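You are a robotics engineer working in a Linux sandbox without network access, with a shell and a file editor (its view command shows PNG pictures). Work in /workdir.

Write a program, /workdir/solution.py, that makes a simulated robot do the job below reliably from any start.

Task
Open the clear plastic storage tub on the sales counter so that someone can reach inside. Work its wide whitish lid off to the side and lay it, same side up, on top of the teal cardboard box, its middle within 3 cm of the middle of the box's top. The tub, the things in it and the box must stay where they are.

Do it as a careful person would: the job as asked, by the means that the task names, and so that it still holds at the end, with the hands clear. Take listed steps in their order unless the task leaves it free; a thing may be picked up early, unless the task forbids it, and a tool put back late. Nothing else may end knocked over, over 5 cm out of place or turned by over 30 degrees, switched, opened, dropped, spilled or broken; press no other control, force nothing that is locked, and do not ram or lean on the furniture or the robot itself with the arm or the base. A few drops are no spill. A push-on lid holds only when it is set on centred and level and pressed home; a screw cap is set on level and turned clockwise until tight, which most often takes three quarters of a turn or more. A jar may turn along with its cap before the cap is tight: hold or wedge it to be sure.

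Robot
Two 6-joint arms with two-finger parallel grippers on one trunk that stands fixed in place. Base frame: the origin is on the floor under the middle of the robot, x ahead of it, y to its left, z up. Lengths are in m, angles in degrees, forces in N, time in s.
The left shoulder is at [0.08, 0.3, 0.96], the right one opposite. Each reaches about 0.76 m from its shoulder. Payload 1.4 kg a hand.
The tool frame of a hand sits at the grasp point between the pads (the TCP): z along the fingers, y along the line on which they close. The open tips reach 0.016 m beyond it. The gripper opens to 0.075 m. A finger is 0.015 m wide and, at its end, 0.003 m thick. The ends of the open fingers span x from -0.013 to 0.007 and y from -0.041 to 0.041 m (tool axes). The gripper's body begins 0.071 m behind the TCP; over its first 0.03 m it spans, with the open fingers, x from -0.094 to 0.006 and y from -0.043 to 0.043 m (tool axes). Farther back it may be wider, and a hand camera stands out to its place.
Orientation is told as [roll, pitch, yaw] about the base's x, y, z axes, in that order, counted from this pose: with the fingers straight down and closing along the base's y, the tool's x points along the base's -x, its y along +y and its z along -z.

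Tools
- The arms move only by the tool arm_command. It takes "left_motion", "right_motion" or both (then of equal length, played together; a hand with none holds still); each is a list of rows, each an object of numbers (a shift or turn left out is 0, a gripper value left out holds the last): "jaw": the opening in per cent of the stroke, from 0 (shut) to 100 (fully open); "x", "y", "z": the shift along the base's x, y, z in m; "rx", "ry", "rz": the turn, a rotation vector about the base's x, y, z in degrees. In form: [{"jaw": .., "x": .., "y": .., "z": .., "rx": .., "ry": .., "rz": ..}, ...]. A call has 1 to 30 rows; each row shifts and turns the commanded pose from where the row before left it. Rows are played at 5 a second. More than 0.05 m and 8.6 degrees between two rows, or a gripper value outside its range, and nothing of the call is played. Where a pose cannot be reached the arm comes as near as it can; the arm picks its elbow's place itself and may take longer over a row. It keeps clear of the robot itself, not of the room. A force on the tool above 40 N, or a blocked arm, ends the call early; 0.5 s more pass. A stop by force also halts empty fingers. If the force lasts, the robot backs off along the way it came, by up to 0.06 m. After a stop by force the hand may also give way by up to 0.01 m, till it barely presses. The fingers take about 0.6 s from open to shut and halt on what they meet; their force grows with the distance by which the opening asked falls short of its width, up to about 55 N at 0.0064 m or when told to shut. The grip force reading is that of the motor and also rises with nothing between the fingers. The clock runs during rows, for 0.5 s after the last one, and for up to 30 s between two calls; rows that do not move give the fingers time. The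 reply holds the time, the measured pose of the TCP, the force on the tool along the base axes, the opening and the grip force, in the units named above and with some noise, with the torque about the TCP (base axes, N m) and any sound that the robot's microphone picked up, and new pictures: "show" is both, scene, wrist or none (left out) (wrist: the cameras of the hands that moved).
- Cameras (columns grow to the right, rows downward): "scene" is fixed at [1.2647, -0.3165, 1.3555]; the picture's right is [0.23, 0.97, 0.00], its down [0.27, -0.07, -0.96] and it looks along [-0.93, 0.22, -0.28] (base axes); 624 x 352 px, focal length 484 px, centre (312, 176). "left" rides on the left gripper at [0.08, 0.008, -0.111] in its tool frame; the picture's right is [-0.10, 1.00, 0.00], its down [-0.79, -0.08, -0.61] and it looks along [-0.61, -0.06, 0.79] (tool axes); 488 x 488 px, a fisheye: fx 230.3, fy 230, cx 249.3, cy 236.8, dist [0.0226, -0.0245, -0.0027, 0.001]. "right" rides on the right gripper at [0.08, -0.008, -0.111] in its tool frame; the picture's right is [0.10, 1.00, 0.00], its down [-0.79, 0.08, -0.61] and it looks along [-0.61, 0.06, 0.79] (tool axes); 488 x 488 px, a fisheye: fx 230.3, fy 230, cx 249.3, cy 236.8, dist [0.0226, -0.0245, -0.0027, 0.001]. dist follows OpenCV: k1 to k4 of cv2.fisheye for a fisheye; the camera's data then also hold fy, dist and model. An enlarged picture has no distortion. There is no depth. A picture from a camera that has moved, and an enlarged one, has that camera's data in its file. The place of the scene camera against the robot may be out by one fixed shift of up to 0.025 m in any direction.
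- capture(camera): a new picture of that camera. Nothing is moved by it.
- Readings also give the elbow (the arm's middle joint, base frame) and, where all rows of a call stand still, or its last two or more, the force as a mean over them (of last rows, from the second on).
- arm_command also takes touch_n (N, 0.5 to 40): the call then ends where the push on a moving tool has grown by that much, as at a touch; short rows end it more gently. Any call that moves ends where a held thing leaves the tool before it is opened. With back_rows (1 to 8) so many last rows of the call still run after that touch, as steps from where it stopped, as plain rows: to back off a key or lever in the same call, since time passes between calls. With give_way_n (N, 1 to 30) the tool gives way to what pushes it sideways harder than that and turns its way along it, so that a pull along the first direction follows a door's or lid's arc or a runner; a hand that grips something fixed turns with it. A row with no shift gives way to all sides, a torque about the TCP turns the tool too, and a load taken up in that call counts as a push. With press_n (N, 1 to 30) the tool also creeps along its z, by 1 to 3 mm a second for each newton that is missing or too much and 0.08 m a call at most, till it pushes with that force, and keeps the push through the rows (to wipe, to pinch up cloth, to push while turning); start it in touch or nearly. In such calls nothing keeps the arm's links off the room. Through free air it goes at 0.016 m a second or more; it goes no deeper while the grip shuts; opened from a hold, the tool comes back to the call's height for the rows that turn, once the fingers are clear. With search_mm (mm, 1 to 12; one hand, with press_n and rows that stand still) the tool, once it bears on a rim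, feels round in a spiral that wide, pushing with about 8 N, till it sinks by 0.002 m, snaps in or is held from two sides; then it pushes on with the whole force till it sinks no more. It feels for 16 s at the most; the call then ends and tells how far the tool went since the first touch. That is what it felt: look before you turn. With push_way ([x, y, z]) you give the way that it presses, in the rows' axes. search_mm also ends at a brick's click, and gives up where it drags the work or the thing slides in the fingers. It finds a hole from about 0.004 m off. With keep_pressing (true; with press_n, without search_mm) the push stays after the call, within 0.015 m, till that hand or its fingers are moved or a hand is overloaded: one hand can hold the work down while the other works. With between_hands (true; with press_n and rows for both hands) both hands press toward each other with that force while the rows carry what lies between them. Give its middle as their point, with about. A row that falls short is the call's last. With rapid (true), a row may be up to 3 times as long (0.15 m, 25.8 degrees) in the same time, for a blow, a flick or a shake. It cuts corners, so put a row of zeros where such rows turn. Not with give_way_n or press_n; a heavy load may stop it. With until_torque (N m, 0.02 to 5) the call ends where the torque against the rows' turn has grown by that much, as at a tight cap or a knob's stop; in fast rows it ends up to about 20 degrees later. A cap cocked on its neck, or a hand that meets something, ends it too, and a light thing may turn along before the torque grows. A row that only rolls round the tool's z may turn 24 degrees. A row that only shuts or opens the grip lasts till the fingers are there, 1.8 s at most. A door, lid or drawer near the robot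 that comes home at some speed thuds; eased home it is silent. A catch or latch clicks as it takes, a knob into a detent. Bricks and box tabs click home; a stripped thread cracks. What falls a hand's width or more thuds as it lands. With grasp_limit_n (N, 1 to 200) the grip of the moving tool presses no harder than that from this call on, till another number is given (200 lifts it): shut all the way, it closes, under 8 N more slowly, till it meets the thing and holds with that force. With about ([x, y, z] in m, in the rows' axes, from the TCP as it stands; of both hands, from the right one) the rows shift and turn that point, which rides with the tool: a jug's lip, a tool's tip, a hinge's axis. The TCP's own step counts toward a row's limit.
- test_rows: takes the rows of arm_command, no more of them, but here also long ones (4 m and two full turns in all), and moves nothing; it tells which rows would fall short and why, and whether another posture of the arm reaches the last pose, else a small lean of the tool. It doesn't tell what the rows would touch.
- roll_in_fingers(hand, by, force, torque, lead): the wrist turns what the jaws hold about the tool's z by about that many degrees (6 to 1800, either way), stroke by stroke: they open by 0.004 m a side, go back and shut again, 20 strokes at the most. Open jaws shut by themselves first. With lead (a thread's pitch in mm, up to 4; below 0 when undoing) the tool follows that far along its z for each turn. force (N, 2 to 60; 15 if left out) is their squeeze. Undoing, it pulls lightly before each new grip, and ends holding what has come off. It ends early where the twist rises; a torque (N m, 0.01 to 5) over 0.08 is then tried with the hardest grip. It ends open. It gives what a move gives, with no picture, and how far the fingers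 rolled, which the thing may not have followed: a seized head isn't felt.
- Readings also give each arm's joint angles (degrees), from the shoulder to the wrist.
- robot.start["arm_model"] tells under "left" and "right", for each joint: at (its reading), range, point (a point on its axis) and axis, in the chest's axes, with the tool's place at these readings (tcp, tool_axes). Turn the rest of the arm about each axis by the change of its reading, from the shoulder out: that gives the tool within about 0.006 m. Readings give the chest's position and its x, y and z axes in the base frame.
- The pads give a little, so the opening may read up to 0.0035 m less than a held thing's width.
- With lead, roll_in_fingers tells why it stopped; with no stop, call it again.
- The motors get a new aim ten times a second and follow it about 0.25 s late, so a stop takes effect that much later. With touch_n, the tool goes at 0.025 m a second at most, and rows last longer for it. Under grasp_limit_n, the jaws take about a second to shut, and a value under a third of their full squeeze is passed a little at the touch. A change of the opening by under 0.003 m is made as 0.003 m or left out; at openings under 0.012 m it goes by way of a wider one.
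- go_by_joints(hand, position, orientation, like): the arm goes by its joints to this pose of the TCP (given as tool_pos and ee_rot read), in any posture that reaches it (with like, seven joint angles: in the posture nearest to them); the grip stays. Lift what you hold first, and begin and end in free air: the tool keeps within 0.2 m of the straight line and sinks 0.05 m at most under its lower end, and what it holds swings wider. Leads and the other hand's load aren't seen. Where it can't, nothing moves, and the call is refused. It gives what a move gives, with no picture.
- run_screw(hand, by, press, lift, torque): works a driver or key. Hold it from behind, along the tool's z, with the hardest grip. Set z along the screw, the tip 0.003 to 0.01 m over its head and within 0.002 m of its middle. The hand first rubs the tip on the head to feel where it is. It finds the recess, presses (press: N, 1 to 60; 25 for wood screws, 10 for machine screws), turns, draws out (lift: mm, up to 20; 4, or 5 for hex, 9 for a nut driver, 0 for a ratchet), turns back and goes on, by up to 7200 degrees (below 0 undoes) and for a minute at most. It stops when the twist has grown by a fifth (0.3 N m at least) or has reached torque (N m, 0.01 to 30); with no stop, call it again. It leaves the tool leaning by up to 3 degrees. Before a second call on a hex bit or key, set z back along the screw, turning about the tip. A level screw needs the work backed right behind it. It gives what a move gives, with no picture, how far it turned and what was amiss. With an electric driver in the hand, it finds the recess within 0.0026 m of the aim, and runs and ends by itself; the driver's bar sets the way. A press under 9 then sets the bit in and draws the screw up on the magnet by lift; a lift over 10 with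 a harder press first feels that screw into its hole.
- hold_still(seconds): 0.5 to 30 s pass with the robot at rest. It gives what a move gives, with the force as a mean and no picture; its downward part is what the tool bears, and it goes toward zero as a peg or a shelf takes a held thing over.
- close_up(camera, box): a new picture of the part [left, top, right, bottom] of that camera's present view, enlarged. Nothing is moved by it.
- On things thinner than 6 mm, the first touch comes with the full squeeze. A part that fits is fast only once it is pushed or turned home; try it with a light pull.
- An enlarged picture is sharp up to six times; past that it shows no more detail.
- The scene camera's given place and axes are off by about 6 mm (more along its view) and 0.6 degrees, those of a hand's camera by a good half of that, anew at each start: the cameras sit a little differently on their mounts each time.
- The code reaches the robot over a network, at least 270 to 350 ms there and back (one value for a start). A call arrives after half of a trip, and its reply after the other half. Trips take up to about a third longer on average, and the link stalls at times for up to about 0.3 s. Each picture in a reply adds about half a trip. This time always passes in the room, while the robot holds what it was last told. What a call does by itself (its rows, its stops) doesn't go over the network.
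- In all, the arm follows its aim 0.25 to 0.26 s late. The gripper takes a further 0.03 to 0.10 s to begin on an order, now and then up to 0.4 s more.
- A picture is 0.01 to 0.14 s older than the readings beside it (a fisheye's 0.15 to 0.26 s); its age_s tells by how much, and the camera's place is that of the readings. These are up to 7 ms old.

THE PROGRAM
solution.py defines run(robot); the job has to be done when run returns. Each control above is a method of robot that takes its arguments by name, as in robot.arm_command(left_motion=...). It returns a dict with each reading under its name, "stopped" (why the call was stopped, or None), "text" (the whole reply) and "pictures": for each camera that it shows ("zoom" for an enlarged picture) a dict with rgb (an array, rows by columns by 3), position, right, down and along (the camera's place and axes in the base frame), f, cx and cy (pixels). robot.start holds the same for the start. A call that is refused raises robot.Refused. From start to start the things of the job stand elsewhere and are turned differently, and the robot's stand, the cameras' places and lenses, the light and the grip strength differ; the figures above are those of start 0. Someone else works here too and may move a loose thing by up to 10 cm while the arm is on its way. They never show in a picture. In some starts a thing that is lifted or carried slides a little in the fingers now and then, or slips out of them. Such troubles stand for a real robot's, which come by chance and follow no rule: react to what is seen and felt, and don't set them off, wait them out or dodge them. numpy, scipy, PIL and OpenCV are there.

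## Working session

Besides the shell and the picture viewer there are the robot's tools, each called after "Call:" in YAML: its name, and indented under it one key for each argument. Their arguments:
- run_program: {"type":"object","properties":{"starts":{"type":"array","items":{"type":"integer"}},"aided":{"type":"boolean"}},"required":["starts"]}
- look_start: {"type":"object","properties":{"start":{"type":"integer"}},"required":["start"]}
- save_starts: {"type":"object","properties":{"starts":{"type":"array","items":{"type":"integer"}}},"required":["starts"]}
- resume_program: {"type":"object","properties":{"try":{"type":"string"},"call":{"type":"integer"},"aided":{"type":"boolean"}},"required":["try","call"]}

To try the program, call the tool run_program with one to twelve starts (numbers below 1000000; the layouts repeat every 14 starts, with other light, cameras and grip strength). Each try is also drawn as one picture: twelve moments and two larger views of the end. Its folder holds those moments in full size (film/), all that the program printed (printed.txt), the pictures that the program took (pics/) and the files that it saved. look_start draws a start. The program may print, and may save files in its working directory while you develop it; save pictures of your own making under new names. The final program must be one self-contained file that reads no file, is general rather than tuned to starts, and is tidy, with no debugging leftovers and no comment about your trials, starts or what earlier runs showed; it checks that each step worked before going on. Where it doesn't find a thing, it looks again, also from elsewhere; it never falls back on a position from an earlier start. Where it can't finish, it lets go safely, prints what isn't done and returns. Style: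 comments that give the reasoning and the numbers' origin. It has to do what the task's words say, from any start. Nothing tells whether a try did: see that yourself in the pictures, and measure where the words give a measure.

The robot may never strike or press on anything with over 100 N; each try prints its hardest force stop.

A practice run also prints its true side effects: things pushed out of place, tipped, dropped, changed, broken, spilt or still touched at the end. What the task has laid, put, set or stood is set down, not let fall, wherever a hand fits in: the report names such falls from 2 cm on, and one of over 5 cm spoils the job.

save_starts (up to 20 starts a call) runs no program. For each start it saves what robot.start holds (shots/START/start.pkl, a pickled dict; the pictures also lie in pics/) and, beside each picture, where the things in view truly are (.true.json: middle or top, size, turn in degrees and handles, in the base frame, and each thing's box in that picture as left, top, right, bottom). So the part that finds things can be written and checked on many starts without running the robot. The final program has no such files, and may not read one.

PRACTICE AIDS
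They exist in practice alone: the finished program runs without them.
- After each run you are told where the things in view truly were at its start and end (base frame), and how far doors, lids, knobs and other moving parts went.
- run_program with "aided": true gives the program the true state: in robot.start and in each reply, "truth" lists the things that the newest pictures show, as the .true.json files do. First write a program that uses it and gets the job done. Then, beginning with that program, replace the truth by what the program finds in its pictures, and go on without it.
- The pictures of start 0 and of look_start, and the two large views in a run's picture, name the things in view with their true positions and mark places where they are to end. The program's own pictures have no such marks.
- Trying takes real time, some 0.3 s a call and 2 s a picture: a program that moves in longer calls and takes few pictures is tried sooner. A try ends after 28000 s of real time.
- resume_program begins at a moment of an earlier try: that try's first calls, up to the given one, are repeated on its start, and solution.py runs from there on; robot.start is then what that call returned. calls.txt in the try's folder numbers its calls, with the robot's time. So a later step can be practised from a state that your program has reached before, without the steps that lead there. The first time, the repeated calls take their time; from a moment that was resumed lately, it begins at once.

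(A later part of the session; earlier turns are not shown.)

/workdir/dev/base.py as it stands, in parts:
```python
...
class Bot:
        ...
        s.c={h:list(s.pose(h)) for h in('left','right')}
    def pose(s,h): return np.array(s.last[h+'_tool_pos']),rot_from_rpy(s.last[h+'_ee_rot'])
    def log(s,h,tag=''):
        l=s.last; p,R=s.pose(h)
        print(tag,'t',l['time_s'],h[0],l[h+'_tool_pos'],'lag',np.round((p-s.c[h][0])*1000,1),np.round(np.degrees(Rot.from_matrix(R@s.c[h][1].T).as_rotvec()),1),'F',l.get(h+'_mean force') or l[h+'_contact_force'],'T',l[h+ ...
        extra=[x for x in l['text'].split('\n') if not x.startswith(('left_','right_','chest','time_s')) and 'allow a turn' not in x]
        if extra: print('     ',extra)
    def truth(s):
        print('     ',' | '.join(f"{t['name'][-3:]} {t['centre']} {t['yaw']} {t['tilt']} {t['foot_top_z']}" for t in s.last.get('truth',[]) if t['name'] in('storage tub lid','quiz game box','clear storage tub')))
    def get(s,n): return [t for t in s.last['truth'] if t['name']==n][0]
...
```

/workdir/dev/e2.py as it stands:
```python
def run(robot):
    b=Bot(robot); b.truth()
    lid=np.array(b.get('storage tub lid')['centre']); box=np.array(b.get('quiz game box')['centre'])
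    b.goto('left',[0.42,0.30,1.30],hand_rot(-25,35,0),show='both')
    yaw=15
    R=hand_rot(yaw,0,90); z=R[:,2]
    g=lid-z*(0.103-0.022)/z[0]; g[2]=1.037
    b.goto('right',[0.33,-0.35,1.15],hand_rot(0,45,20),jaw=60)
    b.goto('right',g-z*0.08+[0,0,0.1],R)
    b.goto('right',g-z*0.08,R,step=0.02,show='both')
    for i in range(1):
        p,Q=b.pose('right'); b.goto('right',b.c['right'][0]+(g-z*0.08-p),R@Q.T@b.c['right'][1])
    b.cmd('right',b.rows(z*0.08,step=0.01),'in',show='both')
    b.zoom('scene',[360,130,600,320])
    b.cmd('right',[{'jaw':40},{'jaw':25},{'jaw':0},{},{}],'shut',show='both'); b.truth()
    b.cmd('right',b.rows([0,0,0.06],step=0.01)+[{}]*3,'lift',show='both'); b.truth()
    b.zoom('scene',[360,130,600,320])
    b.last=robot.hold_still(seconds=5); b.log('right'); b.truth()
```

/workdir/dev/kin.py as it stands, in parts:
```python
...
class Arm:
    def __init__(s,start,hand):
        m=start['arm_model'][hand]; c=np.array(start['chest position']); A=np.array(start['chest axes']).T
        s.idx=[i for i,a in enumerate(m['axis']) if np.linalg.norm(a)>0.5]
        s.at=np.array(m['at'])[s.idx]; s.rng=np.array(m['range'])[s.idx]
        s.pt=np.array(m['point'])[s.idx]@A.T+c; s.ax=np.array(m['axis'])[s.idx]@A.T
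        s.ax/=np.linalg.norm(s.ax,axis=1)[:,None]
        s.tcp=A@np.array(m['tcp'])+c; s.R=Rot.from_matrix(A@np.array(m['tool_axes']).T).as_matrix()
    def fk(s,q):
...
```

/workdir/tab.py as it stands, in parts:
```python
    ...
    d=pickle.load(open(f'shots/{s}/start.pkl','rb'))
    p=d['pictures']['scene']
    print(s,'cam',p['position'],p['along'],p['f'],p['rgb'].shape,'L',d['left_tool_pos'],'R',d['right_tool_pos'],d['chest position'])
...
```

View /workdir/pics/a.png

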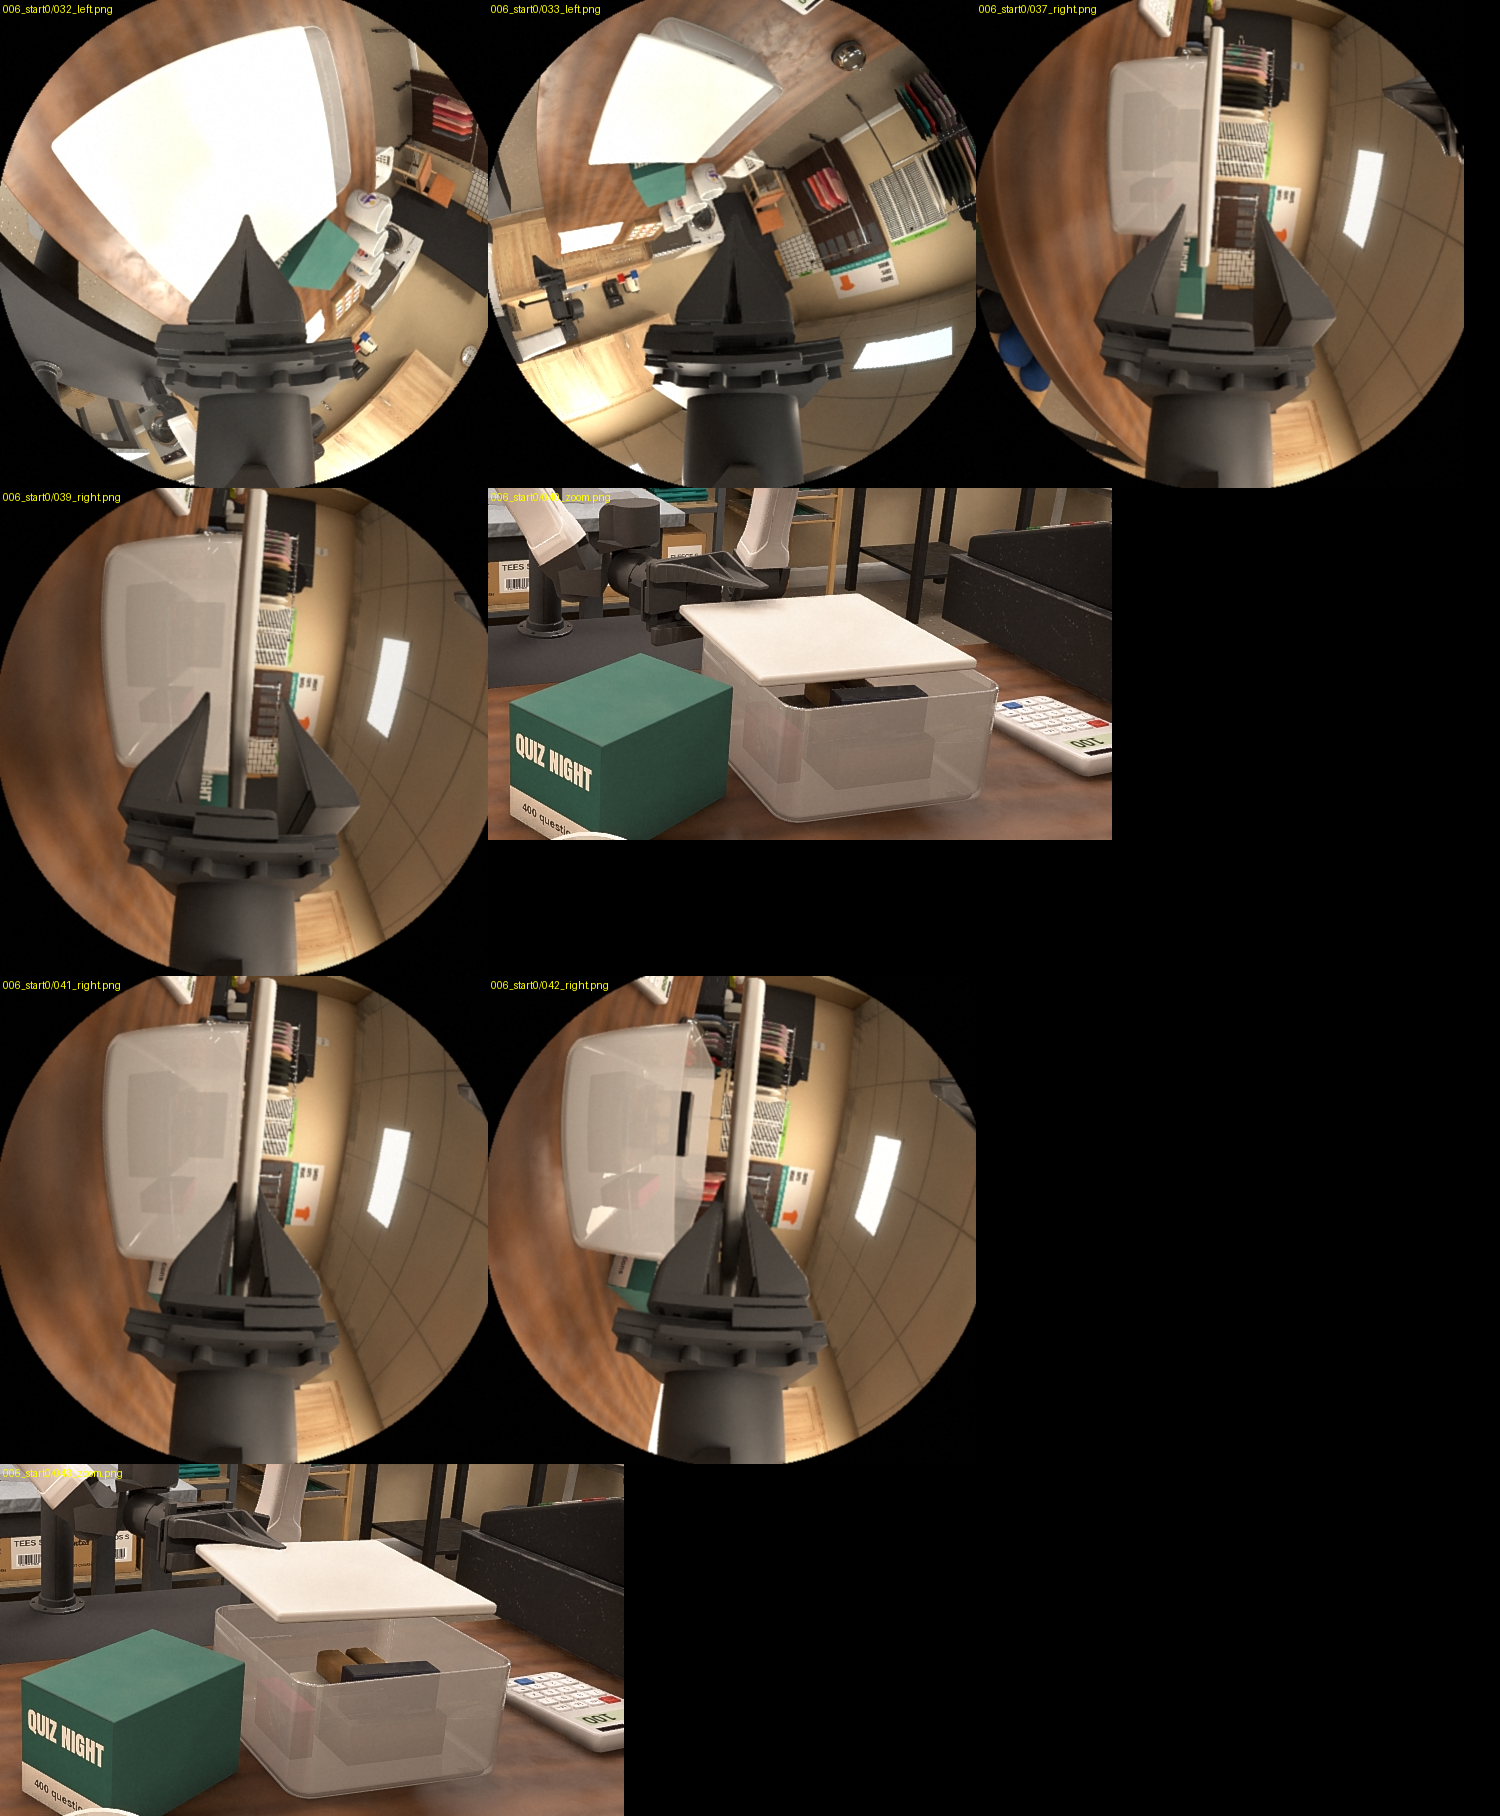

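```bash
cd /workdir/dev; cat > aided1.py <<'E'
import numpy as np, pickle
from scipy.spatial.transform import Rotation as Rot
np.set_printoptions(precision=4,suppress=True,linewidth=200)
UP=np.array([0,0,1.])
LID=np.array([0.206,0.216,0.011]); BOX=np.array([0.11,0.17,0.11]); TUB=np.array([0.2,0.21,0.11])
def turn(v): return Rot.from_rotvec(v,degrees=True).as_matrix()
def turn_of(R): return Rot.from_matrix(R).as_rotvec(degrees=True)
def rz(a): return turn([0,0,a])
def heading(v): return np.degrees(np.arctan2(v[1],v[0]))
def wrap(a,p=360): return (a+p/2)%p-p/2
def hand_rot(yaw,dip,roll):
    return rz(yaw)@turn([0,dip-90,0])@np.diag([-1.,1,-1])@rz(roll)
class Arm:
    def __init__(s,start,hand):
        m=start['arm_model'][hand]; c=np.array(start['chest position']); A=np.array(start['chest axes']).T
        s.idx=[i for i,a in enumerate(m['axis']) if np.linalg.norm(a)>0.5]
        s.at=np.array(m['at'])[s.idx]; s.rng=np.array(m['range'])[s.idx]+[3,-3]
        s.pt=np.array(m['point'])[s.idx]@A.T+c; s.ax=np.array(m['axis'])[s.idx]@A.T
        s.ax/=np.linalg.norm(s.ax,axis=1)[:,None]
        s.tcp=A@np.array(m['tcp'])+c; s.R=Rot.from_matrix(A@np.array(m['tool_axes']).T).as_matrix()
    def fk(s,q):
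        R=np.eye(3);t=np.zeros(3);P=[];X=[]
        Qs=turn(s.ax*(q-s.at)[:,None])
        for i in range(6):
            P.append(R@s.pt[i]+t);X.append(R@s.ax[i])
            t=t+R@(s.pt[i]-Qs[i]@s.pt[i]);R=R@Qs[i]
        return R@s.tcp+t,R@s.R,np.array(P),np.array(X)
    def ik(s,p,R):
        q=np.array([heading(p-s.pt[0])*s.ax[0,2],25,100,0,90,0.])
        for k in range(50):
            pp,RR,P,X=s.fk(q)
            e=np.r_[p-pp,0.2*np.radians(turn_of(R@RR.T))]
            if np.linalg.norm(e)<5e-4: return q if q[2]>30 else None
            J=np.vstack([np.cross(X,pp-P).T,0.2*X.T])
            d=np.degrees(np.linalg.solve(J.T@J+1e-4*np.eye(6),J.T@e))
            q=np.clip(q+d*min(1,25/np.abs(d).max()),*s.rng.T)
class Thing:
    def __init__(s,c,yaw,size): s.c=np.array(c,float); s.yaw=yaw; s.size=size
    def gap(s,pts):
        d=np.abs((pts-s.c[:2])@rz(s.yaw)[:2,:2])-s.size[:2]/2
        return (np.linalg.norm(np.maximum(d,0),axis=-1)+np.minimum(d.max(-1),0)).min(-1)
def outline(corners,step=0.012):
    c=np.array(corners,float)
    return np.vstack([np.linspace(a,b,int(np.linalg.norm(b-a)/step)+1,endpoint=False) for a,b in zip(c,np.roll(c,-1,0))])
FINGER=outline([(0.016,-0.013),(0.016,0.007),(-0.071,0.0),(-0.071,-0.075)])
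BODY=outline([(-0.071,-0.094),(-0.071,0.006),(-0.085,0.105),(-0.21,0.105),(-0.28,0),(-0.28,-0.094)])
HAND=np.vstack([FINGER,BODY])
RIM=outline(np.array([(1,1),(1,-1),(-1,-1),(-1,1)])*LID[:2]/2)
def placed(pts,p,yaw): return pts@rz(yaw)[:2,:2].T+p[:2]
def short(gap,want): return max(0,want-gap)**2/0.01**2
def put_options(g,gyaw,box,tub,now):
    out=[]
    away=box.c-tub.c; away[2]=0; away/=np.linalg.norm(away)
    for yaw in np.arange(-45,96,5.):
        lyaw=yaw-gyaw; arm=rz(lyaw)@g
        for off in (np.zeros(3),0.008*away,0.008*arm/np.linalg.norm(arm)):
            c=box.c+off; c[2]=box.c[2]+BOX[2]/2+LID[2]/2
            p=c+arm; h=placed(HAND,p,yaw)
            gb,gt,gl=box.gap(h),tub.gap(h),tub.gap(placed(RIM,c,lyaw))
            cost=2*short(gb,0.025)+short(gt,0.03)+short(gl,0.02)+((yaw-now)/60)**2+((yaw-25)/60)**2+0.3*off.any()
            out.append((cost,p,yaw,c,(gb,gt,gl)))
    return sorted(out,key=lambda o:o[0])
def plan(arm,lid,box,tub):
    gs=[]
    D=0.036
    for side in range(4):
        hx,hy=(LID[:2] if side%2==0 else LID[1::-1])/2
        for u in np.linspace(-1,1,9)*(hy-D):
            tip=rz(90*side)@[-(hx-D),u,0]
            for rel in range(-30,46,10):
                gyaw=90*side+rel; yaw=wrap(lid.yaw+gyaw)
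                if not -35<yaw<90: continue
                z=rz(gyaw)[:,0]; g=tip-0.016*z
                side_lever=abs(np.cross(z,tip)[2])
                if side_lever>0.075: continue
                p=lid.c+rz(lid.yaw)@g; h=placed(HAND,p,yaw)
                gt,gb,gl=tub.gap(h),box.gap(h),lid.gap(placed(BODY,p,yaw))
                if min(gt,gb,gl)<0.004: continue
                cost=short(gt,0.018)+short(gb,0.035)+short(gl,0.02)+(side_lever/0.06)**2+((yaw-25)/40)**2
                gs.append((cost,g,gyaw,p,yaw,(gt,gb,gl)))
    allp=[]
    for cost,g,gyaw,p,yaw,gaps in sorted(gs,key=lambda o:o[0])[:30]:
        if arm.ik(p,hand_rot(yaw,0,90)) is None: continue
        for o in put_options(g,gyaw,box,tub,yaw)[:10]:
            if arm.ik(o[1],hand_rot(o[2],0,90)) is not None:
                allp.append((cost+o[0],g,gyaw,p,yaw,gaps,o)); break
    return min(allp,key=lambda o:o[0])
class Job:
    def __init__(s,robot):
        s.r=robot; s.last=robot.start; s.arm={h:Arm(robot.start,h) for h in('left','right')}; s.data=[]; s.T={}
        s.note(robot.start,'start'); s.scene=robot.start['pictures']['scene']
    def note(s,r,tag):
        s.last=r
        for t in r.get('truth',[]): s.T[t['name']]=t
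        if r.get('pictures'): s.data.append((tag,{k:v for k,v in r.items()}))
    def show(s,h,tag):
        l=s.last
        print(f"{tag:8s} t{l['time_s']} {h[0]}",l[h+'_tool_pos'],l[h+'_ee_rot'],'F',l[h+'_contact_force'],'gap',l[h+'_finger_gap'],l[h+'_grasp_force'],' | '.join(f"{t['name'][-3:]} {t['centre']} {t['yaw']} {t['tilt']}" for t in [s.T[n] for n in('storage tub lid','quiz game box','clear storage tub')]))
        extra=[x for x in l['text'].split('\n') if not x.startswith(('left_','right_','chest','time_s')) and 'allow a turn' not in x]
        if extra: print('     !!',extra)
    def pose(s,h): return np.array(s.last[h+'_tool_pos']),Rot.from_euler('xyz',s.last[h+'_ee_rot'],degrees=True).as_matrix()@np.diag([-1.,1,-1])
    def play(s,h,steps,jaw=None,tag='',**k):
        rows=[dict(zip(('x','y','z','rx','ry','rz'),map(float,st))) for st in steps]
        if jaw is not None:
            for r in rows: r['jaw']=jaw
        for i in range(0,len(rows),30):
            s.note(s.r.arm_command(**{h+'_motion':rows[i:i+30]},**k),tag); s.show(h,tag)
            if s.last['stopped']: return False
        return True
    def shift(s,h,d,rv=(0,0,0),step=0.02,ang=5,**k):
        n=int(max(1,np.ceil(np.linalg.norm(d)/step),np.ceil(np.linalg.norm(rv)/ang)))
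        return s.play(h,[np.r_[d,rv]/n]*n,**k)
    def line(s,h,p,R,**k):
        p0,R0=s.pose(h); return s.shift(h,p-p0,turn_of(R@R0.T),**k)
    def settle(s,h,p,R,tol=0.004):
        for i in range(3):
            p0,R0=s.pose(h)
            if np.linalg.norm(p-p0)<tol and np.linalg.norm(turn_of(R@R0.T))<1.2: break
            s.line(h,p,R,step=0.01,tag='settle')
    def travel(s,h,p,R,**k):
        a=s.arm[h]; q0=np.array(s.last[h+'_joint angles'])[a.idx]; q1=a.ik(p,R)
        for n in range(2,90):
            P=[a.fk(q0+(q1-q0)*t)[:2] for t in np.linspace(0,1,n)]
            st=np.array([np.r_[b[0]-c[0],turn_of(b[1]@c[1].T)] for c,b in zip(P,P[1:])])
            if np.linalg.norm(st[:,:3],axis=1).max()<0.04 and np.linalg.norm(st[:,3:],axis=1).max()<8: break
        return s.play(h,st,**k)
    def thing(s,n,size,dy=0): t=s.T[n]; return Thing(t['centre'],wrap(t['yaw']+dy,180),size)
    def lid(s): return s.thing('storage tub lid',LID,90)
    def box(s): return s.thing('quiz game box',BOX)
    def tub(s): return s.thing('clear storage tub',TUB,90)
    def zoom(s,things,tag):
        c=s.scene; P=np.vstack([t.c+np.array([[i,j,k] for i in(-1,1) for j in(-1,1) for k in(-1,1)])*t.size/2@rz(t.yaw).T for t in things])-c['position']
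        uv=np.c_[P@c['right'],P@c['down']]/(P@c['along'])[:,None]*c['f']+[c['cx'],c['cy']]
        b=np.r_[np.maximum(uv.min(0)-30,0),np.minimum(uv.max(0)+30,[624,352])]
        s.note(s.r.close_up(camera='scene',box=[int(v) for v in b]),tag)
    def snap(s,cam,tag): s.note(s.r.capture(camera=cam),tag)
    def sn(s,cam,tag):
        l=s.last; s.snap(cam,tag); s.last={**l,**s.last}
    def zm(s,things,tag):
        l=s.last; s.zoom(things,tag); s.last={**l,**s.last}
    def do(s):
        L='left';H='right'
        lid=s.lid(); s.zm([lid],'lid0'); s.zm([s.box()],'box0')
        base=s.arm[L].pt[0]
        yaw=heading(lid.c-base)
        s.travel(L,np.array([0.38,0.29,1.13]),hand_rot(yaw/2,55,20),jaw=0,tag='rise')
        Rp=hand_rot(yaw,50,90)
        s.travel(L,lid.c+rz(yaw)@[-0.06,0,0.12],Rp,tag='lhover',show='wrist')
        s.zm([s.lid()],'lid1')
        lid=s.lid(); tub=s.tub()
        way=-rz(wrap(lid.yaw,90))[:,0]
        touch=lid.c+way*0.005-Rp[:,2]*0.016+UP*(LID[2]/2+0.002)
        s.line(L,touch+UP*0.04,Rp,tag='over')
        s.line(L,touch+UP*0.012,Rp,step=0.01,tag='near')
        lag=0
        for i in range(10):
            z=s.pose(L)[0][2]
            s.shift(L,-UP*0.008+way*0.003,step=0.005,tag='press')
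            d=0.008-(z-s.pose(L)[0][2]); lag=max(0,lag+d)
            if lag>0.020: break
        s.shift(L,way*0.055,step=0.006,tag='drag')
        s.zm([s.lid()],'lid2')
        got=(s.lid().c-tub.c)@way
        s.shift(L,way*np.clip(0.052-got,0,0.03)*1.2,step=0.006,tag='drag2')
        s.shift(L,UP*0.03-way*0.018,step=0.01,tag='ease')
        s.shift(L,UP*0.05,tag='up')
        s.travel(L,np.array([0.40,0.36,1.25]),hand_rot(0,30,80),tag='park',show='wrist')
        s.zm([s.lid()],'lid3'); s.zm([s.box()],'box3')
        lid,box,tub=s.lid(),s.box(),s.tub()
        pl=plan(s.arm[H],lid,box,tub); print('plan',pl)
        _,g,gyaw,p,yaw,_,_=pl
        R=hand_rot(yaw,0,90); z=R[:,2]
        s.travel(H,np.array([0.30,-0.40,1.14]),hand_rot(-10,50,20),jaw=70,tag='rise')
        s.travel(H,p-z*0.07+UP*0.12,R,tag='rhover',show='both')
        lid,box,tub=s.lid(),s.box(),s.tub()
        pl=plan(s.arm[H],lid,box,tub); print('plan',pl)
        _,g,gyaw,p,yaw,_,_=pl
        R=hand_rot(yaw,0,90); z=R[:,2]; p=p+UP*0.002
        s.line(H,p-z*0.07+UP*0.06,R,tag='rlow',show='wrist')
        s.line(H,p-z*0.07,R,tag='front'); s.settle(H,p-z*0.07,R)
        s.line(H,p,R,step=0.012,tag='in'); s.settle(H,p,R)
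        s.sn(H,'in')
        s.play(H,[np.zeros(6)],jaw=30,tag='shut'); s.play(H,[np.zeros(6)]*2,jaw=0,tag='shut')
        s.shift(H,UP*0.085,step=0.01,tag='lift'); s.settle(H,p+UP*0.07,R,0.008)
        s.zm([s.lid()],'held'); s.sn(H,'held')
        box=s.box()
        for o in put_options(g,gyaw,box,tub,yaw):
            if s.arm[H].ik(o[1],hand_rot(o[2],0,90)) is not None: break
        print('put',o)
        p=o[1]; R=hand_rot(o[2],0,90)
        s.line(H,p+UP*0.07,R,step=0.02,ang=4,tag='carry'); s.settle(H,p+UP*0.07,R,0.005)
        s.zm([s.lid(),s.box()],'above'); s.sn(H,'above'); s.sn(L,'above')
        s.line(H,p+UP*0.015,R,step=0.01,tag='lower')
        lag=0
        for i in range(10):
            z0=s.pose(H)[0][2]
            s.shift(H,-UP*0.008,step=0.004,tag='down')
            lag=max(0,lag+0.008-(z0-s.pose(H)[0][2]))
            if lag>0.018: break
        s.zm([s.lid(),s.box()],'down'); s.sn(H,'down')
        s.play(H,[np.zeros(6)],jaw=22,tag='open'); s.play(H,[np.zeros(6)],jaw=70,tag='open')
        s.shift(H,-R[:,2]*0.08,step=0.012,tag='out')
        s.shift(H,UP*0.1,tag='away',show='wrist')
        s.zm([s.lid(),s.box()],'end')
        print('RESULT',np.linalg.norm((s.lid().c-s.box().c)[:2]))
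def run(robot):
    j=Job(robot)
    try: j.do()
    finally: pickle.dump(j.data,open('data.pkl','wb'))
E
cat > t2.py <<'E'
from aided1 import *
import json,time
for s in range(14):
    st=pickle.load(open(f'../shots/{s}/start.pkl','rb'))
    t={x['name']:x for x in json.load(open(f'../shots/{s}/pics/000_scene.true.json'))['things']}
    tub=Thing(t['clear storage tub']['centre'],0,TUB); box=Thing(t['quiz game box']['centre'],t['quiz game box']['yaw'],BOX)
    lid=Thing(np.array(t['storage tub lid']['centre'])-[0.052,0,0],0,LID)
    t0=time.time(); p=plan(Arm(st,'right'),lid,box,tub)
    print(s,round(p[0],2),p[1],p[2],np.array(p[5]),'put',round(p[6][0],2),p[6][2],np.array(p[6][4]),round(time.time()-t0,1))
    L=Arm(st,'left'); yaw=heading(tub.c-L.pt[0]); Rp=hand_rot(yaw,50,90); lid.c[0]+=0.052
    print('   ',L.ik(np.array([0.38,0.29,1.13]),hand_rot(yaw/2,55,20)),L.ik(lid.c+rz(yaw)@[-0.06,0,0.12],Rp),L.ik(lid.c+[-0.015,0,0.06],Rp))
print(L.ik(np.array([0.40,0.36,1.25]),hand_rot(0,30,80)),Arm(st,'right').ik(np.array([0.30,-0.40,1.14]),hand_rot(-10,50,20)))
print(hand_rot(0,0,90))
E
python3 t2.py
```

```text
0 0.48 [-0.082  -0.0415  0.    ] 20 [0.0146 0.1161 0.029 ] put 0.31 20.0 [0.0278 0.1222 0.0196] 0.3
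    [  3.4942  -4.9637  78.4374  71.6109  87.1255 -24.1091] [ 24.2518  13.1938  61.6049  65.4225  94.6463 -84.4409] [ 24.0478  18.5952  69.2967  52.3233  94.5156 -84.5966]
1 0.36 [-0.082  -0.0595  0.    ] 20 [0.0146 0.1176 0.0347] put 0.01 20.0 [0.0289 0.1783 0.063 ] 0.3
    [  3.5142  -4.9352  78.4122  71.6141  87.1408 -24.0979] [ 24.267   13.1851  61.6449  65.3975  94.661  -84.4328] [ 24.0616  18.5952  69.32    52.3062  94.5294 -84.5896]
2 0.9 [-0.0809 -0.08    0.    ] 30 [0.0125 0.2111 0.0379] put 0.35 50.0 [0.0232 0.4161 0.1933] 1.5
    [  3.6557  -4.9313  78.403   71.5827  87.6493 -23.3545] [ 21.8895  27.4236  41.3819  71.3363  94.0956 -85.1045] [ 21.7493  32.2618  49.166   58.7359  94.0048 -85.2055]
3 0.74 [-0.0809 -0.08    0.    ] 30 [0.0125 0.0766 0.0379] put 0.19 45.0 [0.0242 0.2639 0.051 ] 1.5
    [  3.5484  -4.939   78.3978  71.6365  87.1542 -24.0752] [ 24.2835  13.2159  61.5736  65.445   94.6565 -84.4348] [ 24.0791  18.6201  69.256   52.3524  94.5256 -84.5908]
4 0.36 [-0.082  -0.0595  0.    ] 20 [0.0146 0.2123 0.0347] put 0.01 20.0 [0.0285 0.323  0.209 ] 0.3
    [  3.6778  -4.9321  78.3766  71.6024  87.6569 -23.3476] [ 21.8835  27.4307  41.3355  71.3689  94.0863 -85.1244] [ 21.7453  32.2608  49.1355  58.761   93.9968 -85.2237]
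5 0.45 [-0.082  -0.0595  0.    ] 20 [0.0146 0.0945 0.0347] put 0.1 15.0 [0.0264 0.1416 0.0174] 0.3
    [  4.326   -4.8221  78.3006  71.5156  89.4731 -20.755 ] [ 17.0722  23.5814  47.2528  69.3405  94.2254 -84.9581] [ 16.7437  28.5137  55.021   56.6403  94.0145 -85.2066]
6 0.36 [-0.082  -0.0595  0.    ] 20 [0.0146 0.305  0.0347] put 0.01 20.0 [0.029  0.3759 0.276 ] 0.3
    [  4.8582  -4.731   78.1981  71.5207  91.1139 -18.4105] [ 13.533    8.3391  67.4829  64.4215  94.9434 -84.0849] [ 12.8373  13.5137  75.8567  50.8337  94.4983 -84.6203]
7 1.98 [-0.083  0.054  0.   ] 0 [0.019  0.1841 0.051 ] put 0.78 -10.0 [0.0226 0.0785 0.0245] 1.3
    [  3.6606  -4.9107  78.3868  71.5789  87.6609 -23.3515] [ 21.8645  27.4844  41.2752  71.3812  94.093  -85.1243] [ 21.7262  32.3122  49.0799  58.7711  94.0034 -85.2236]
8 1.42 [-0.0793 -0.0823  0.    ] 40 [0.0106 0.1544 0.0363] put 0.7 30.0 [0.0207 0.3034 0.1405] 0.8
    [  3.5277  -4.9557  78.4207  71.6227  87.1472 -24.0863] [ 24.2838  13.1946  61.6053  65.4269  94.6652 -84.4244] [ 24.0777  18.5984  69.2929  52.3294  94.5332 -84.5817]
9 0.36 [-0.082  -0.0595  0.    ] 20 [0.0146 0.0876 0.0347] put 0.01 20.0 [0.0281 0.1848 0.05  ] 0.3
    [  3.4957  -4.8977  78.3033  71.6828  87.1301 -24.1006] [ 24.2457  13.2587  61.4572  65.5079  94.6466 -84.4378] [ 24.042   18.641   69.1753  52.4016  94.5161 -84.5933]
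10 0.36 [-0.082  -0.0595  0.    ] 20 [0.0146 0.1602 0.0347] put 0.01 20.0 [0.0255 0.2289 0.117 ] 0.3
    [  3.5312  -4.979   78.4417  71.6257  87.1371 -24.0858] [ 24.278   13.1787  61.6248  65.4227  94.6447 -84.4368] [ 24.0745  18.5822  69.3112  52.3268  94.5144 -84.5921]
11 1.28 [-0.0828 -0.0568  0.    ] 10 [0.0167 0.032  0.0423] put 0.56 30.0 [0.0226 0.2299 0.0187] 1.3
    [  3.519   -4.9205  78.3664  71.6378  87.1451 -24.0918] [ 24.2726  13.2451  61.5112  65.4681  94.6626 -84.4305] [ 24.0674  18.6419  69.2081  52.3685  94.5312 -84.5871]
12 1.11 [-0.0809 -0.062   0.    ] 30 [0.0125 0.149  0.0289] put 0.74 0.0 [0.024  0.0936 0.021 ] 0.3
    [  4.1816  -4.8412  78.3052  71.523   89.094  -21.2976] [ 19.0512  10.1604  65.3451  64.7298  94.8286 -84.2254] [ 18.607   15.4452  73.4234  51.344   94.5443 -84.5667]
13 0.6 [-0.0809 -0.08    0.    ] 30 [0.0125 0.1361 0.0379] put 0.05 35.0 [0.0242 0.2575 0.0916] 0.8
    [  4.1742  -4.853   78.3244  71.5292  89.0915 -21.2984] [ 19.0478  10.1604  65.349   64.739   94.8275 -84.2231] [ 18.6044  15.4432  73.4358  51.3467  94.5438 -84.5637]
[ -4.7857 -16.5952  79.8708  56.8086  85.8639 -82.3901] [-31.9351 -18.0789  87.7333  72.4417  76.1083   2.8585]
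[[-0.  0.  1.]
 [ 1.  0.  0.]
 [-0.  1. -0.]]
```

```bash
cd /workdir; cp dev/aided1.py solution.py
```

```text
(no output)
```

Call:
run_program:
  starts: [0,7]
  aided: true

```text
start 0: the program ran to its end; ended at 70 s after 50 calls; force stops 0; side effects: none; picture: runs/007_start0/film.png
truly, at the start (base frame, m): storage tub lid middle [0.55, 0.15, 1.035], turned -90.0 degrees; quiz game box middle [0.584, -0.079, 0.975], turned 30.0 degrees; clear storage tub middle [0.55, 0.15, 0.975], turned -90.0 degrees; calculator middle [0.56, 0.41, 0.93], turned -85.0 degrees; bandana middle [0.481, -0.691, 0.92], its own corners [[0.336, -0.544, 0.921], [0.333, -0.825, 0.921], [0.617, -0.833, 0.921], [0.62, -0.551, 0.921]], 100% lying open; till cash drawer middle [0.345, 0.7, 0.956], slid to 0.0 (shut 0.0, open 0.3)
truly, at the end (base frame, m): storage tub lid middle [0.572, -0.093, 1.035], turned -93.0 degrees; quiz game box middle [0.584, -0.079, 0.975], turned 30.0 degrees; note block middle [0.55, 0.085, 0.949], turned -90.0 degrees; wooden block middle [0.533, 0.188, 0.979], turned -92.0 degrees; wooden block middle [0.532, 0.157, 0.979], turned -92.0 degrees; calculator middle [0.56, 0.41, 0.93], turned -85.0 degrees; desk sign middle [0.592, 0.167, 0.988], turned -95.0 degrees; clear storage tub middle [0.55, 0.15, 0.975], turned -90.0 degrees; card stack middle [0.55, 0.17, 0.945], turned -90.0 degrees; printed mug middle [0.818, -0.171, 0.967], turned 88.0 degrees; printed mug middle [0.817, -0.276, 0.967], turned 71.0 degrees; printed mug middle [0.818, -0.365, 0.967], turned 104.0 degrees
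truly, parts that move: till cash drawer slides from 0 (shut) to 300 (open) mm: 0 at the start, 0 to 0 on the way, 0 at the end; till cash key slides from 0 (shut) to 2 (open) mm: -0 at the start, -0 to -0 on the way, -0 at the end
.975] 30.0 0 | tub [0.55, 0.15, 0.975] -90.0 0
lower    t52.8 r [0.5049, -0.1408, 1.0575] [90.9, -0.6, -59.7] F [0.7, -0.1, -1.0] gap 0.0104 54.5 lid [0.589, -0.078, 1.065] -91.0 1 | box [0.584, -0.079, 0.975] 30.0 0 | tub [0.55, 0.15, 0.975] -90.0 0
down     t54.0 r [0.5047, -0.1407, 1.0494] [90.8, -0.5, -59.7] F [1.1, 1.0, 1.7] gap 0.0104 55.0 lid [0.589, -0.078, 1.057] -91.0 1 | box [0.584, -0.079, 0.975] 30.0 0 | tub [0.55, 0.15, 0.975] -90.0 0
down     t55.3 r [0.5051, -0.1405, 1.0412] [90.8, -0.5, -59.7] F [0.0, 1.3, 2.4] gap 0.0104 54.9 lid [0.589, -0.078, 1.05] -91.0 1 | box [0.584, -0.079, 0.975] 30.0 0 | tub [0.55, 0.15, 0.975] -90.0 0
down     t56.5 r [0.5053, -0.1409, 1.0336] [90.8, -0.5, -59.8] F [-0.7, 0.3, 2.1] gap 0.0104 55.2 lid [0.59, -0.078, 1.042] -91.0 1 | box [0.584, -0.079, 0.975] 30.0 0 | tub [0.55, 0.15, 0.975] -90.0 0
down     t57.7 r [0.5052, -0.1407, 1.0284] [91.3, -0.7, -59.8] F [-0.1, 0.2, 1.6] gap 0.0104 55.1 lid [0.589, -0.078, 1.038] -91.0 2 | box [0.584, -0.079, 0.975] 30.0 0 | tub [0.55, 0.15, 0.975] -90.0 0
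down     t58.9 r [0.5058, -0.1406, 1.0273] [92.6, -1.2, -59.8] F [-0.2, -0.1, 2.2] gap 0.0104 55.3 lid [0.59, -0.078, 1.039] -91.0 3 | box [0.584, -0.079, 0.975] 30.0 0 | tub [0.55, 0.15, 0.975] -90.0 0
down     t60.1 r [0.5056, -0.1404, 1.0259] [93.7, -1.2, -59.8] F [0.5, 0.6, 3.3] gap 0.0104 55.0 lid [0.59, -0.078, 1.04] -91.0 4 | box [0.584, -0.079, 0.975] 30.0 0 | tub [0.55, 0.15, 0.975] -90.0 0
down     t61.4 r [0.5058, -0.1394, 1.0241] [94.9, -1.1, -59.7] F [-2.5, -0.7, 4.5] gap 0.0104 55.4 lid [0.589, -0.078, 1.041] -91.0 6 | box [0.584, -0.079, 0.975] 30.0 0 | tub [0.55, 0.15, 0.975] -90.0 0
open     t63.5 r [0.5052, -0.1411, 1.0211] [94.5, -1.5, -60.0] F [-0.9, 0.1, 2.6] gap 0.0163 0.9 lid [0.589, -0.078, 1.042] -91.0 6 | box [0.584, -0.079, 0.975] 30.0 0 | tub [0.55, 0.15, 0.975] -90.0 0
open     t64.8 r [0.5054, -0.1407, 1.0167] [93.8, -1.5, -60.0] F [-0.4, 1.0, 1.7] gap 0.0525 0.0 lid [0.59, -0.077, 1.035] -91.0 0 | box [0.584, -0.079, 0.975] 30.0 0 | tub [0.55, 0.15, 0.975] -90.0 0
out      t67.0 r [0.437, -0.1802, 1.0019] [91.3, -0.7, -60.1] F [3.2, 1.4, -2.5] gap 0.0525 0.1 lid [0.572, -0.093, 1.035] -93.0 0 | box [0.584, -0.079, 0.975] 30.0 0 | tub [0.55, 0.15, 0.975] -90.0 0
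away     t68.8 r [0.4349, -0.1805, 1.1003] [91.5, -0.8, -60.0] F [-0.1, 0.8, -3.9] gap 0.0525 0.1 lid [0.572, -0.093, 1.035] -93.0 0 | box [0.584, -0.079, 0.975] 30.0 0 | tub [0.55, 0.15, 0.975] -90.0 0
RESULT 0.01843908891458578

start 7: the program ran to its end; ended at 75 s after 49 calls; force stops 0; side effects: none; picture: runs/007_start7/film.png
truly, at the start (base frame, m): storage tub lid middle [0.6, 0.15, 1.035], turned -90.0 degrees; quiz game box middle [0.517, -0.097, 0.975], turned 114.0 degrees; calculator middle [0.457, 0.41, 0.93], turned -85.0 degrees; till cash key middle [0.347, 0.581, 1.074], slid to -0.0 (shut 0.0, open 0.002); till void key middle [0.416, 0.581, 1.096], slid to -0.0 (shut 0.0, open 0.002); clear storage tub middle [0.6, 0.15, 0.975], turned -90.0 degrees; bandana middle [0.531, -0.691, 0.92], its own corners [[0.386, -0.544, 0.921], [0.383, -0.825, 0.921], [0.667, -0.833, 0.921], [0.67, -0.551, 0.921]], 100% lying open; till cash drawer middle [0.395, 0.7, 0.956], slid to 0.0 (shut 0.0, open 0.3)
truly, at the end (base frame, m): storage tub lid middle [0.472, -0.075, 1.035], turned -94.0 degrees; quiz game box middle [0.517, -0.097, 0.975], turned 114.0 degrees; note block middle [0.6, 0.085, 0.949], turned -90.0 degrees; wooden block middle [0.582, 0.157, 0.979], turned -92.0 degrees; calculator middle [0.457, 0.41, 0.93], turned -85.0 degrees; wooden block middle [0.583, 0.188, 0.979], turned -92.0 degrees; clear storage tub middle [0.6, 0.15, 0.975], turned -90.0 degrees; card stack middle [0.6, 0.17, 0.945], turned -90.0 degrees; desk sign middle [0.642, 0.167, 0.988], turned -95.0 degrees
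truly, parts that move: till cash key slides from 0 (shut) to 2 (open) mm: -0 at the start, -0 to -0 on the way, -0 at the end; till void key slides from 0 (shut) to 2 (open) mm: -0 at the start, -0 to -0 on the way, -0 at the end; till cash drawer slides from 0 (shut) to 300 (open) mm: 0 at the start, 0 to 0 on the way, 0 at the end
0.097, 0.975] 114.0 0 | tub [0.6, 0.15, 0.975] -90.0 0
settle   t55.0 r [0.437, -0.0262, 1.1131] [90.7, 1.7, -100.0] F [-2.2, -3.6, 2.2] gap 0.0103 53.6 lid [0.512, -0.094, 1.118] -99.0 2 | box [0.517, -0.097, 0.975] 114.0 0 | tub [0.6, 0.15, 0.975] -90.0 0
settle   t56.1 r [0.4383, -0.0245, 1.1039] [89.8, -0.1, -100.0] F [-1.4, -1.9, 0.1] gap 0.0103 54.2 lid [0.513, -0.092, 1.109] -99.0 2 | box [0.517, -0.097, 0.975] 114.0 0 | tub [0.6, 0.15, 0.975] -90.0 0
lower    t59.7 r [0.4397, -0.0229, 1.0514] [89.9, 0.0, -100.1] F [-0.2, 0.4, 4.1] gap 0.0103 54.2 lid [0.514, -0.09, 1.057] -99.0 1 | box [0.517, -0.097, 0.975] 114.0 0 | tub [0.6, 0.15, 0.975] -90.0 0
down     t61.1 r [0.4397, -0.0229, 1.0431] [89.9, 0.0, -100.1] F [0.4, 0.0, 1.3] gap 0.0103 54.1 lid [0.514, -0.09, 1.048] -99.0 1 | box [0.517, -0.097, 0.975] 114.0 0 | tub [0.6, 0.15, 0.975] -90.0 0
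down     t62.4 r [0.4394, -0.0232, 1.0357] [89.9, 0.0, -100.1] F [-0.3, 0.3, 1.1] gap 0.0103 54.0 lid [0.514, -0.09, 1.041] -99.0 1 | box [0.517, -0.097, 0.975] 114.0 0 | tub [0.6, 0.15, 0.975] -90.0 0
down     t63.6 r [0.4401, -0.0222, 1.0323] [90.3, 0.8, -100.1] F [-0.9, -0.6, 3.7] gap 0.0103 54.1 lid [0.515, -0.09, 1.037] -99.0 1 | box [0.517, -0.097, 0.975] 114.0 0 | tub [0.6, 0.15, 0.975] -90.0 0
down     t64.8 r [0.4396, -0.0221, 1.0337] [91.3, 2.6, -100.0] F [1.1, 0.2, 4.0] gap 0.0103 53.6 lid [0.514, -0.09, 1.039] -99.0 3 | box [0.517, -0.097, 0.975] 114.0 0 | tub [0.6, 0.15, 0.975] -90.0 0
down     t66.1 r [0.4401, -0.0223, 1.0341] [92.2, 3.3, -100.0] F [-0.7, 1.0, 6.3] gap 0.0103 54.0 lid [0.514, -0.09, 1.041] -99.0 4 | box [0.517, -0.097, 0.975] 114.0 0 | tub [0.6, 0.15, 0.975] -90.0 0
open     t68.4 r [0.4405, -0.0213, 1.0256] [91.7, 2.4, -100.0] F [0.5, 1.8, 2.9] gap 0.0164 0.7 lid [0.515, -0.089, 1.042] -99.0 8 | box [0.517, -0.097, 0.975] 114.0 0 | tub [0.6, 0.15, 0.975] -90.0 0
open     t69.8 r [0.4399, -0.0221, 1.0238] [91.5, 2.1, -99.9] F [-0.4, 0.1, 2.7] gap 0.0524 0.1 lid [0.515, -0.09, 1.035] -99.0 0 | box [0.517, -0.097, 0.975] 114.0 0 | tub [0.6, 0.15, 0.975] -90.0 0
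out      t72.1 r [0.3627, -0.008, 1.009] [90.3, 0.2, -99.9] F [1.2, 1.6, -0.1] gap 0.0524 0.0 lid [0.472, -0.075, 1.035] -94.0 0 | box [0.517, -0.097, 0.975] 114.0 0 | tub [0.6, 0.15, 0.975] -90.0 0
away     t73.9 r [0.3619, -0.01, 1.1059] [90.3, 0.2, -99.9] F [3.2, 3.0, -2.6] gap 0.0524 0.1 lid [0.472, -0.075, 1.035] -94.0 0 | box [0.517, -0.097, 0.975] 114.0 0 | tub [0.6, 0.15, 0.975] -90.0 0
RESULT 0.05008991914547281
```

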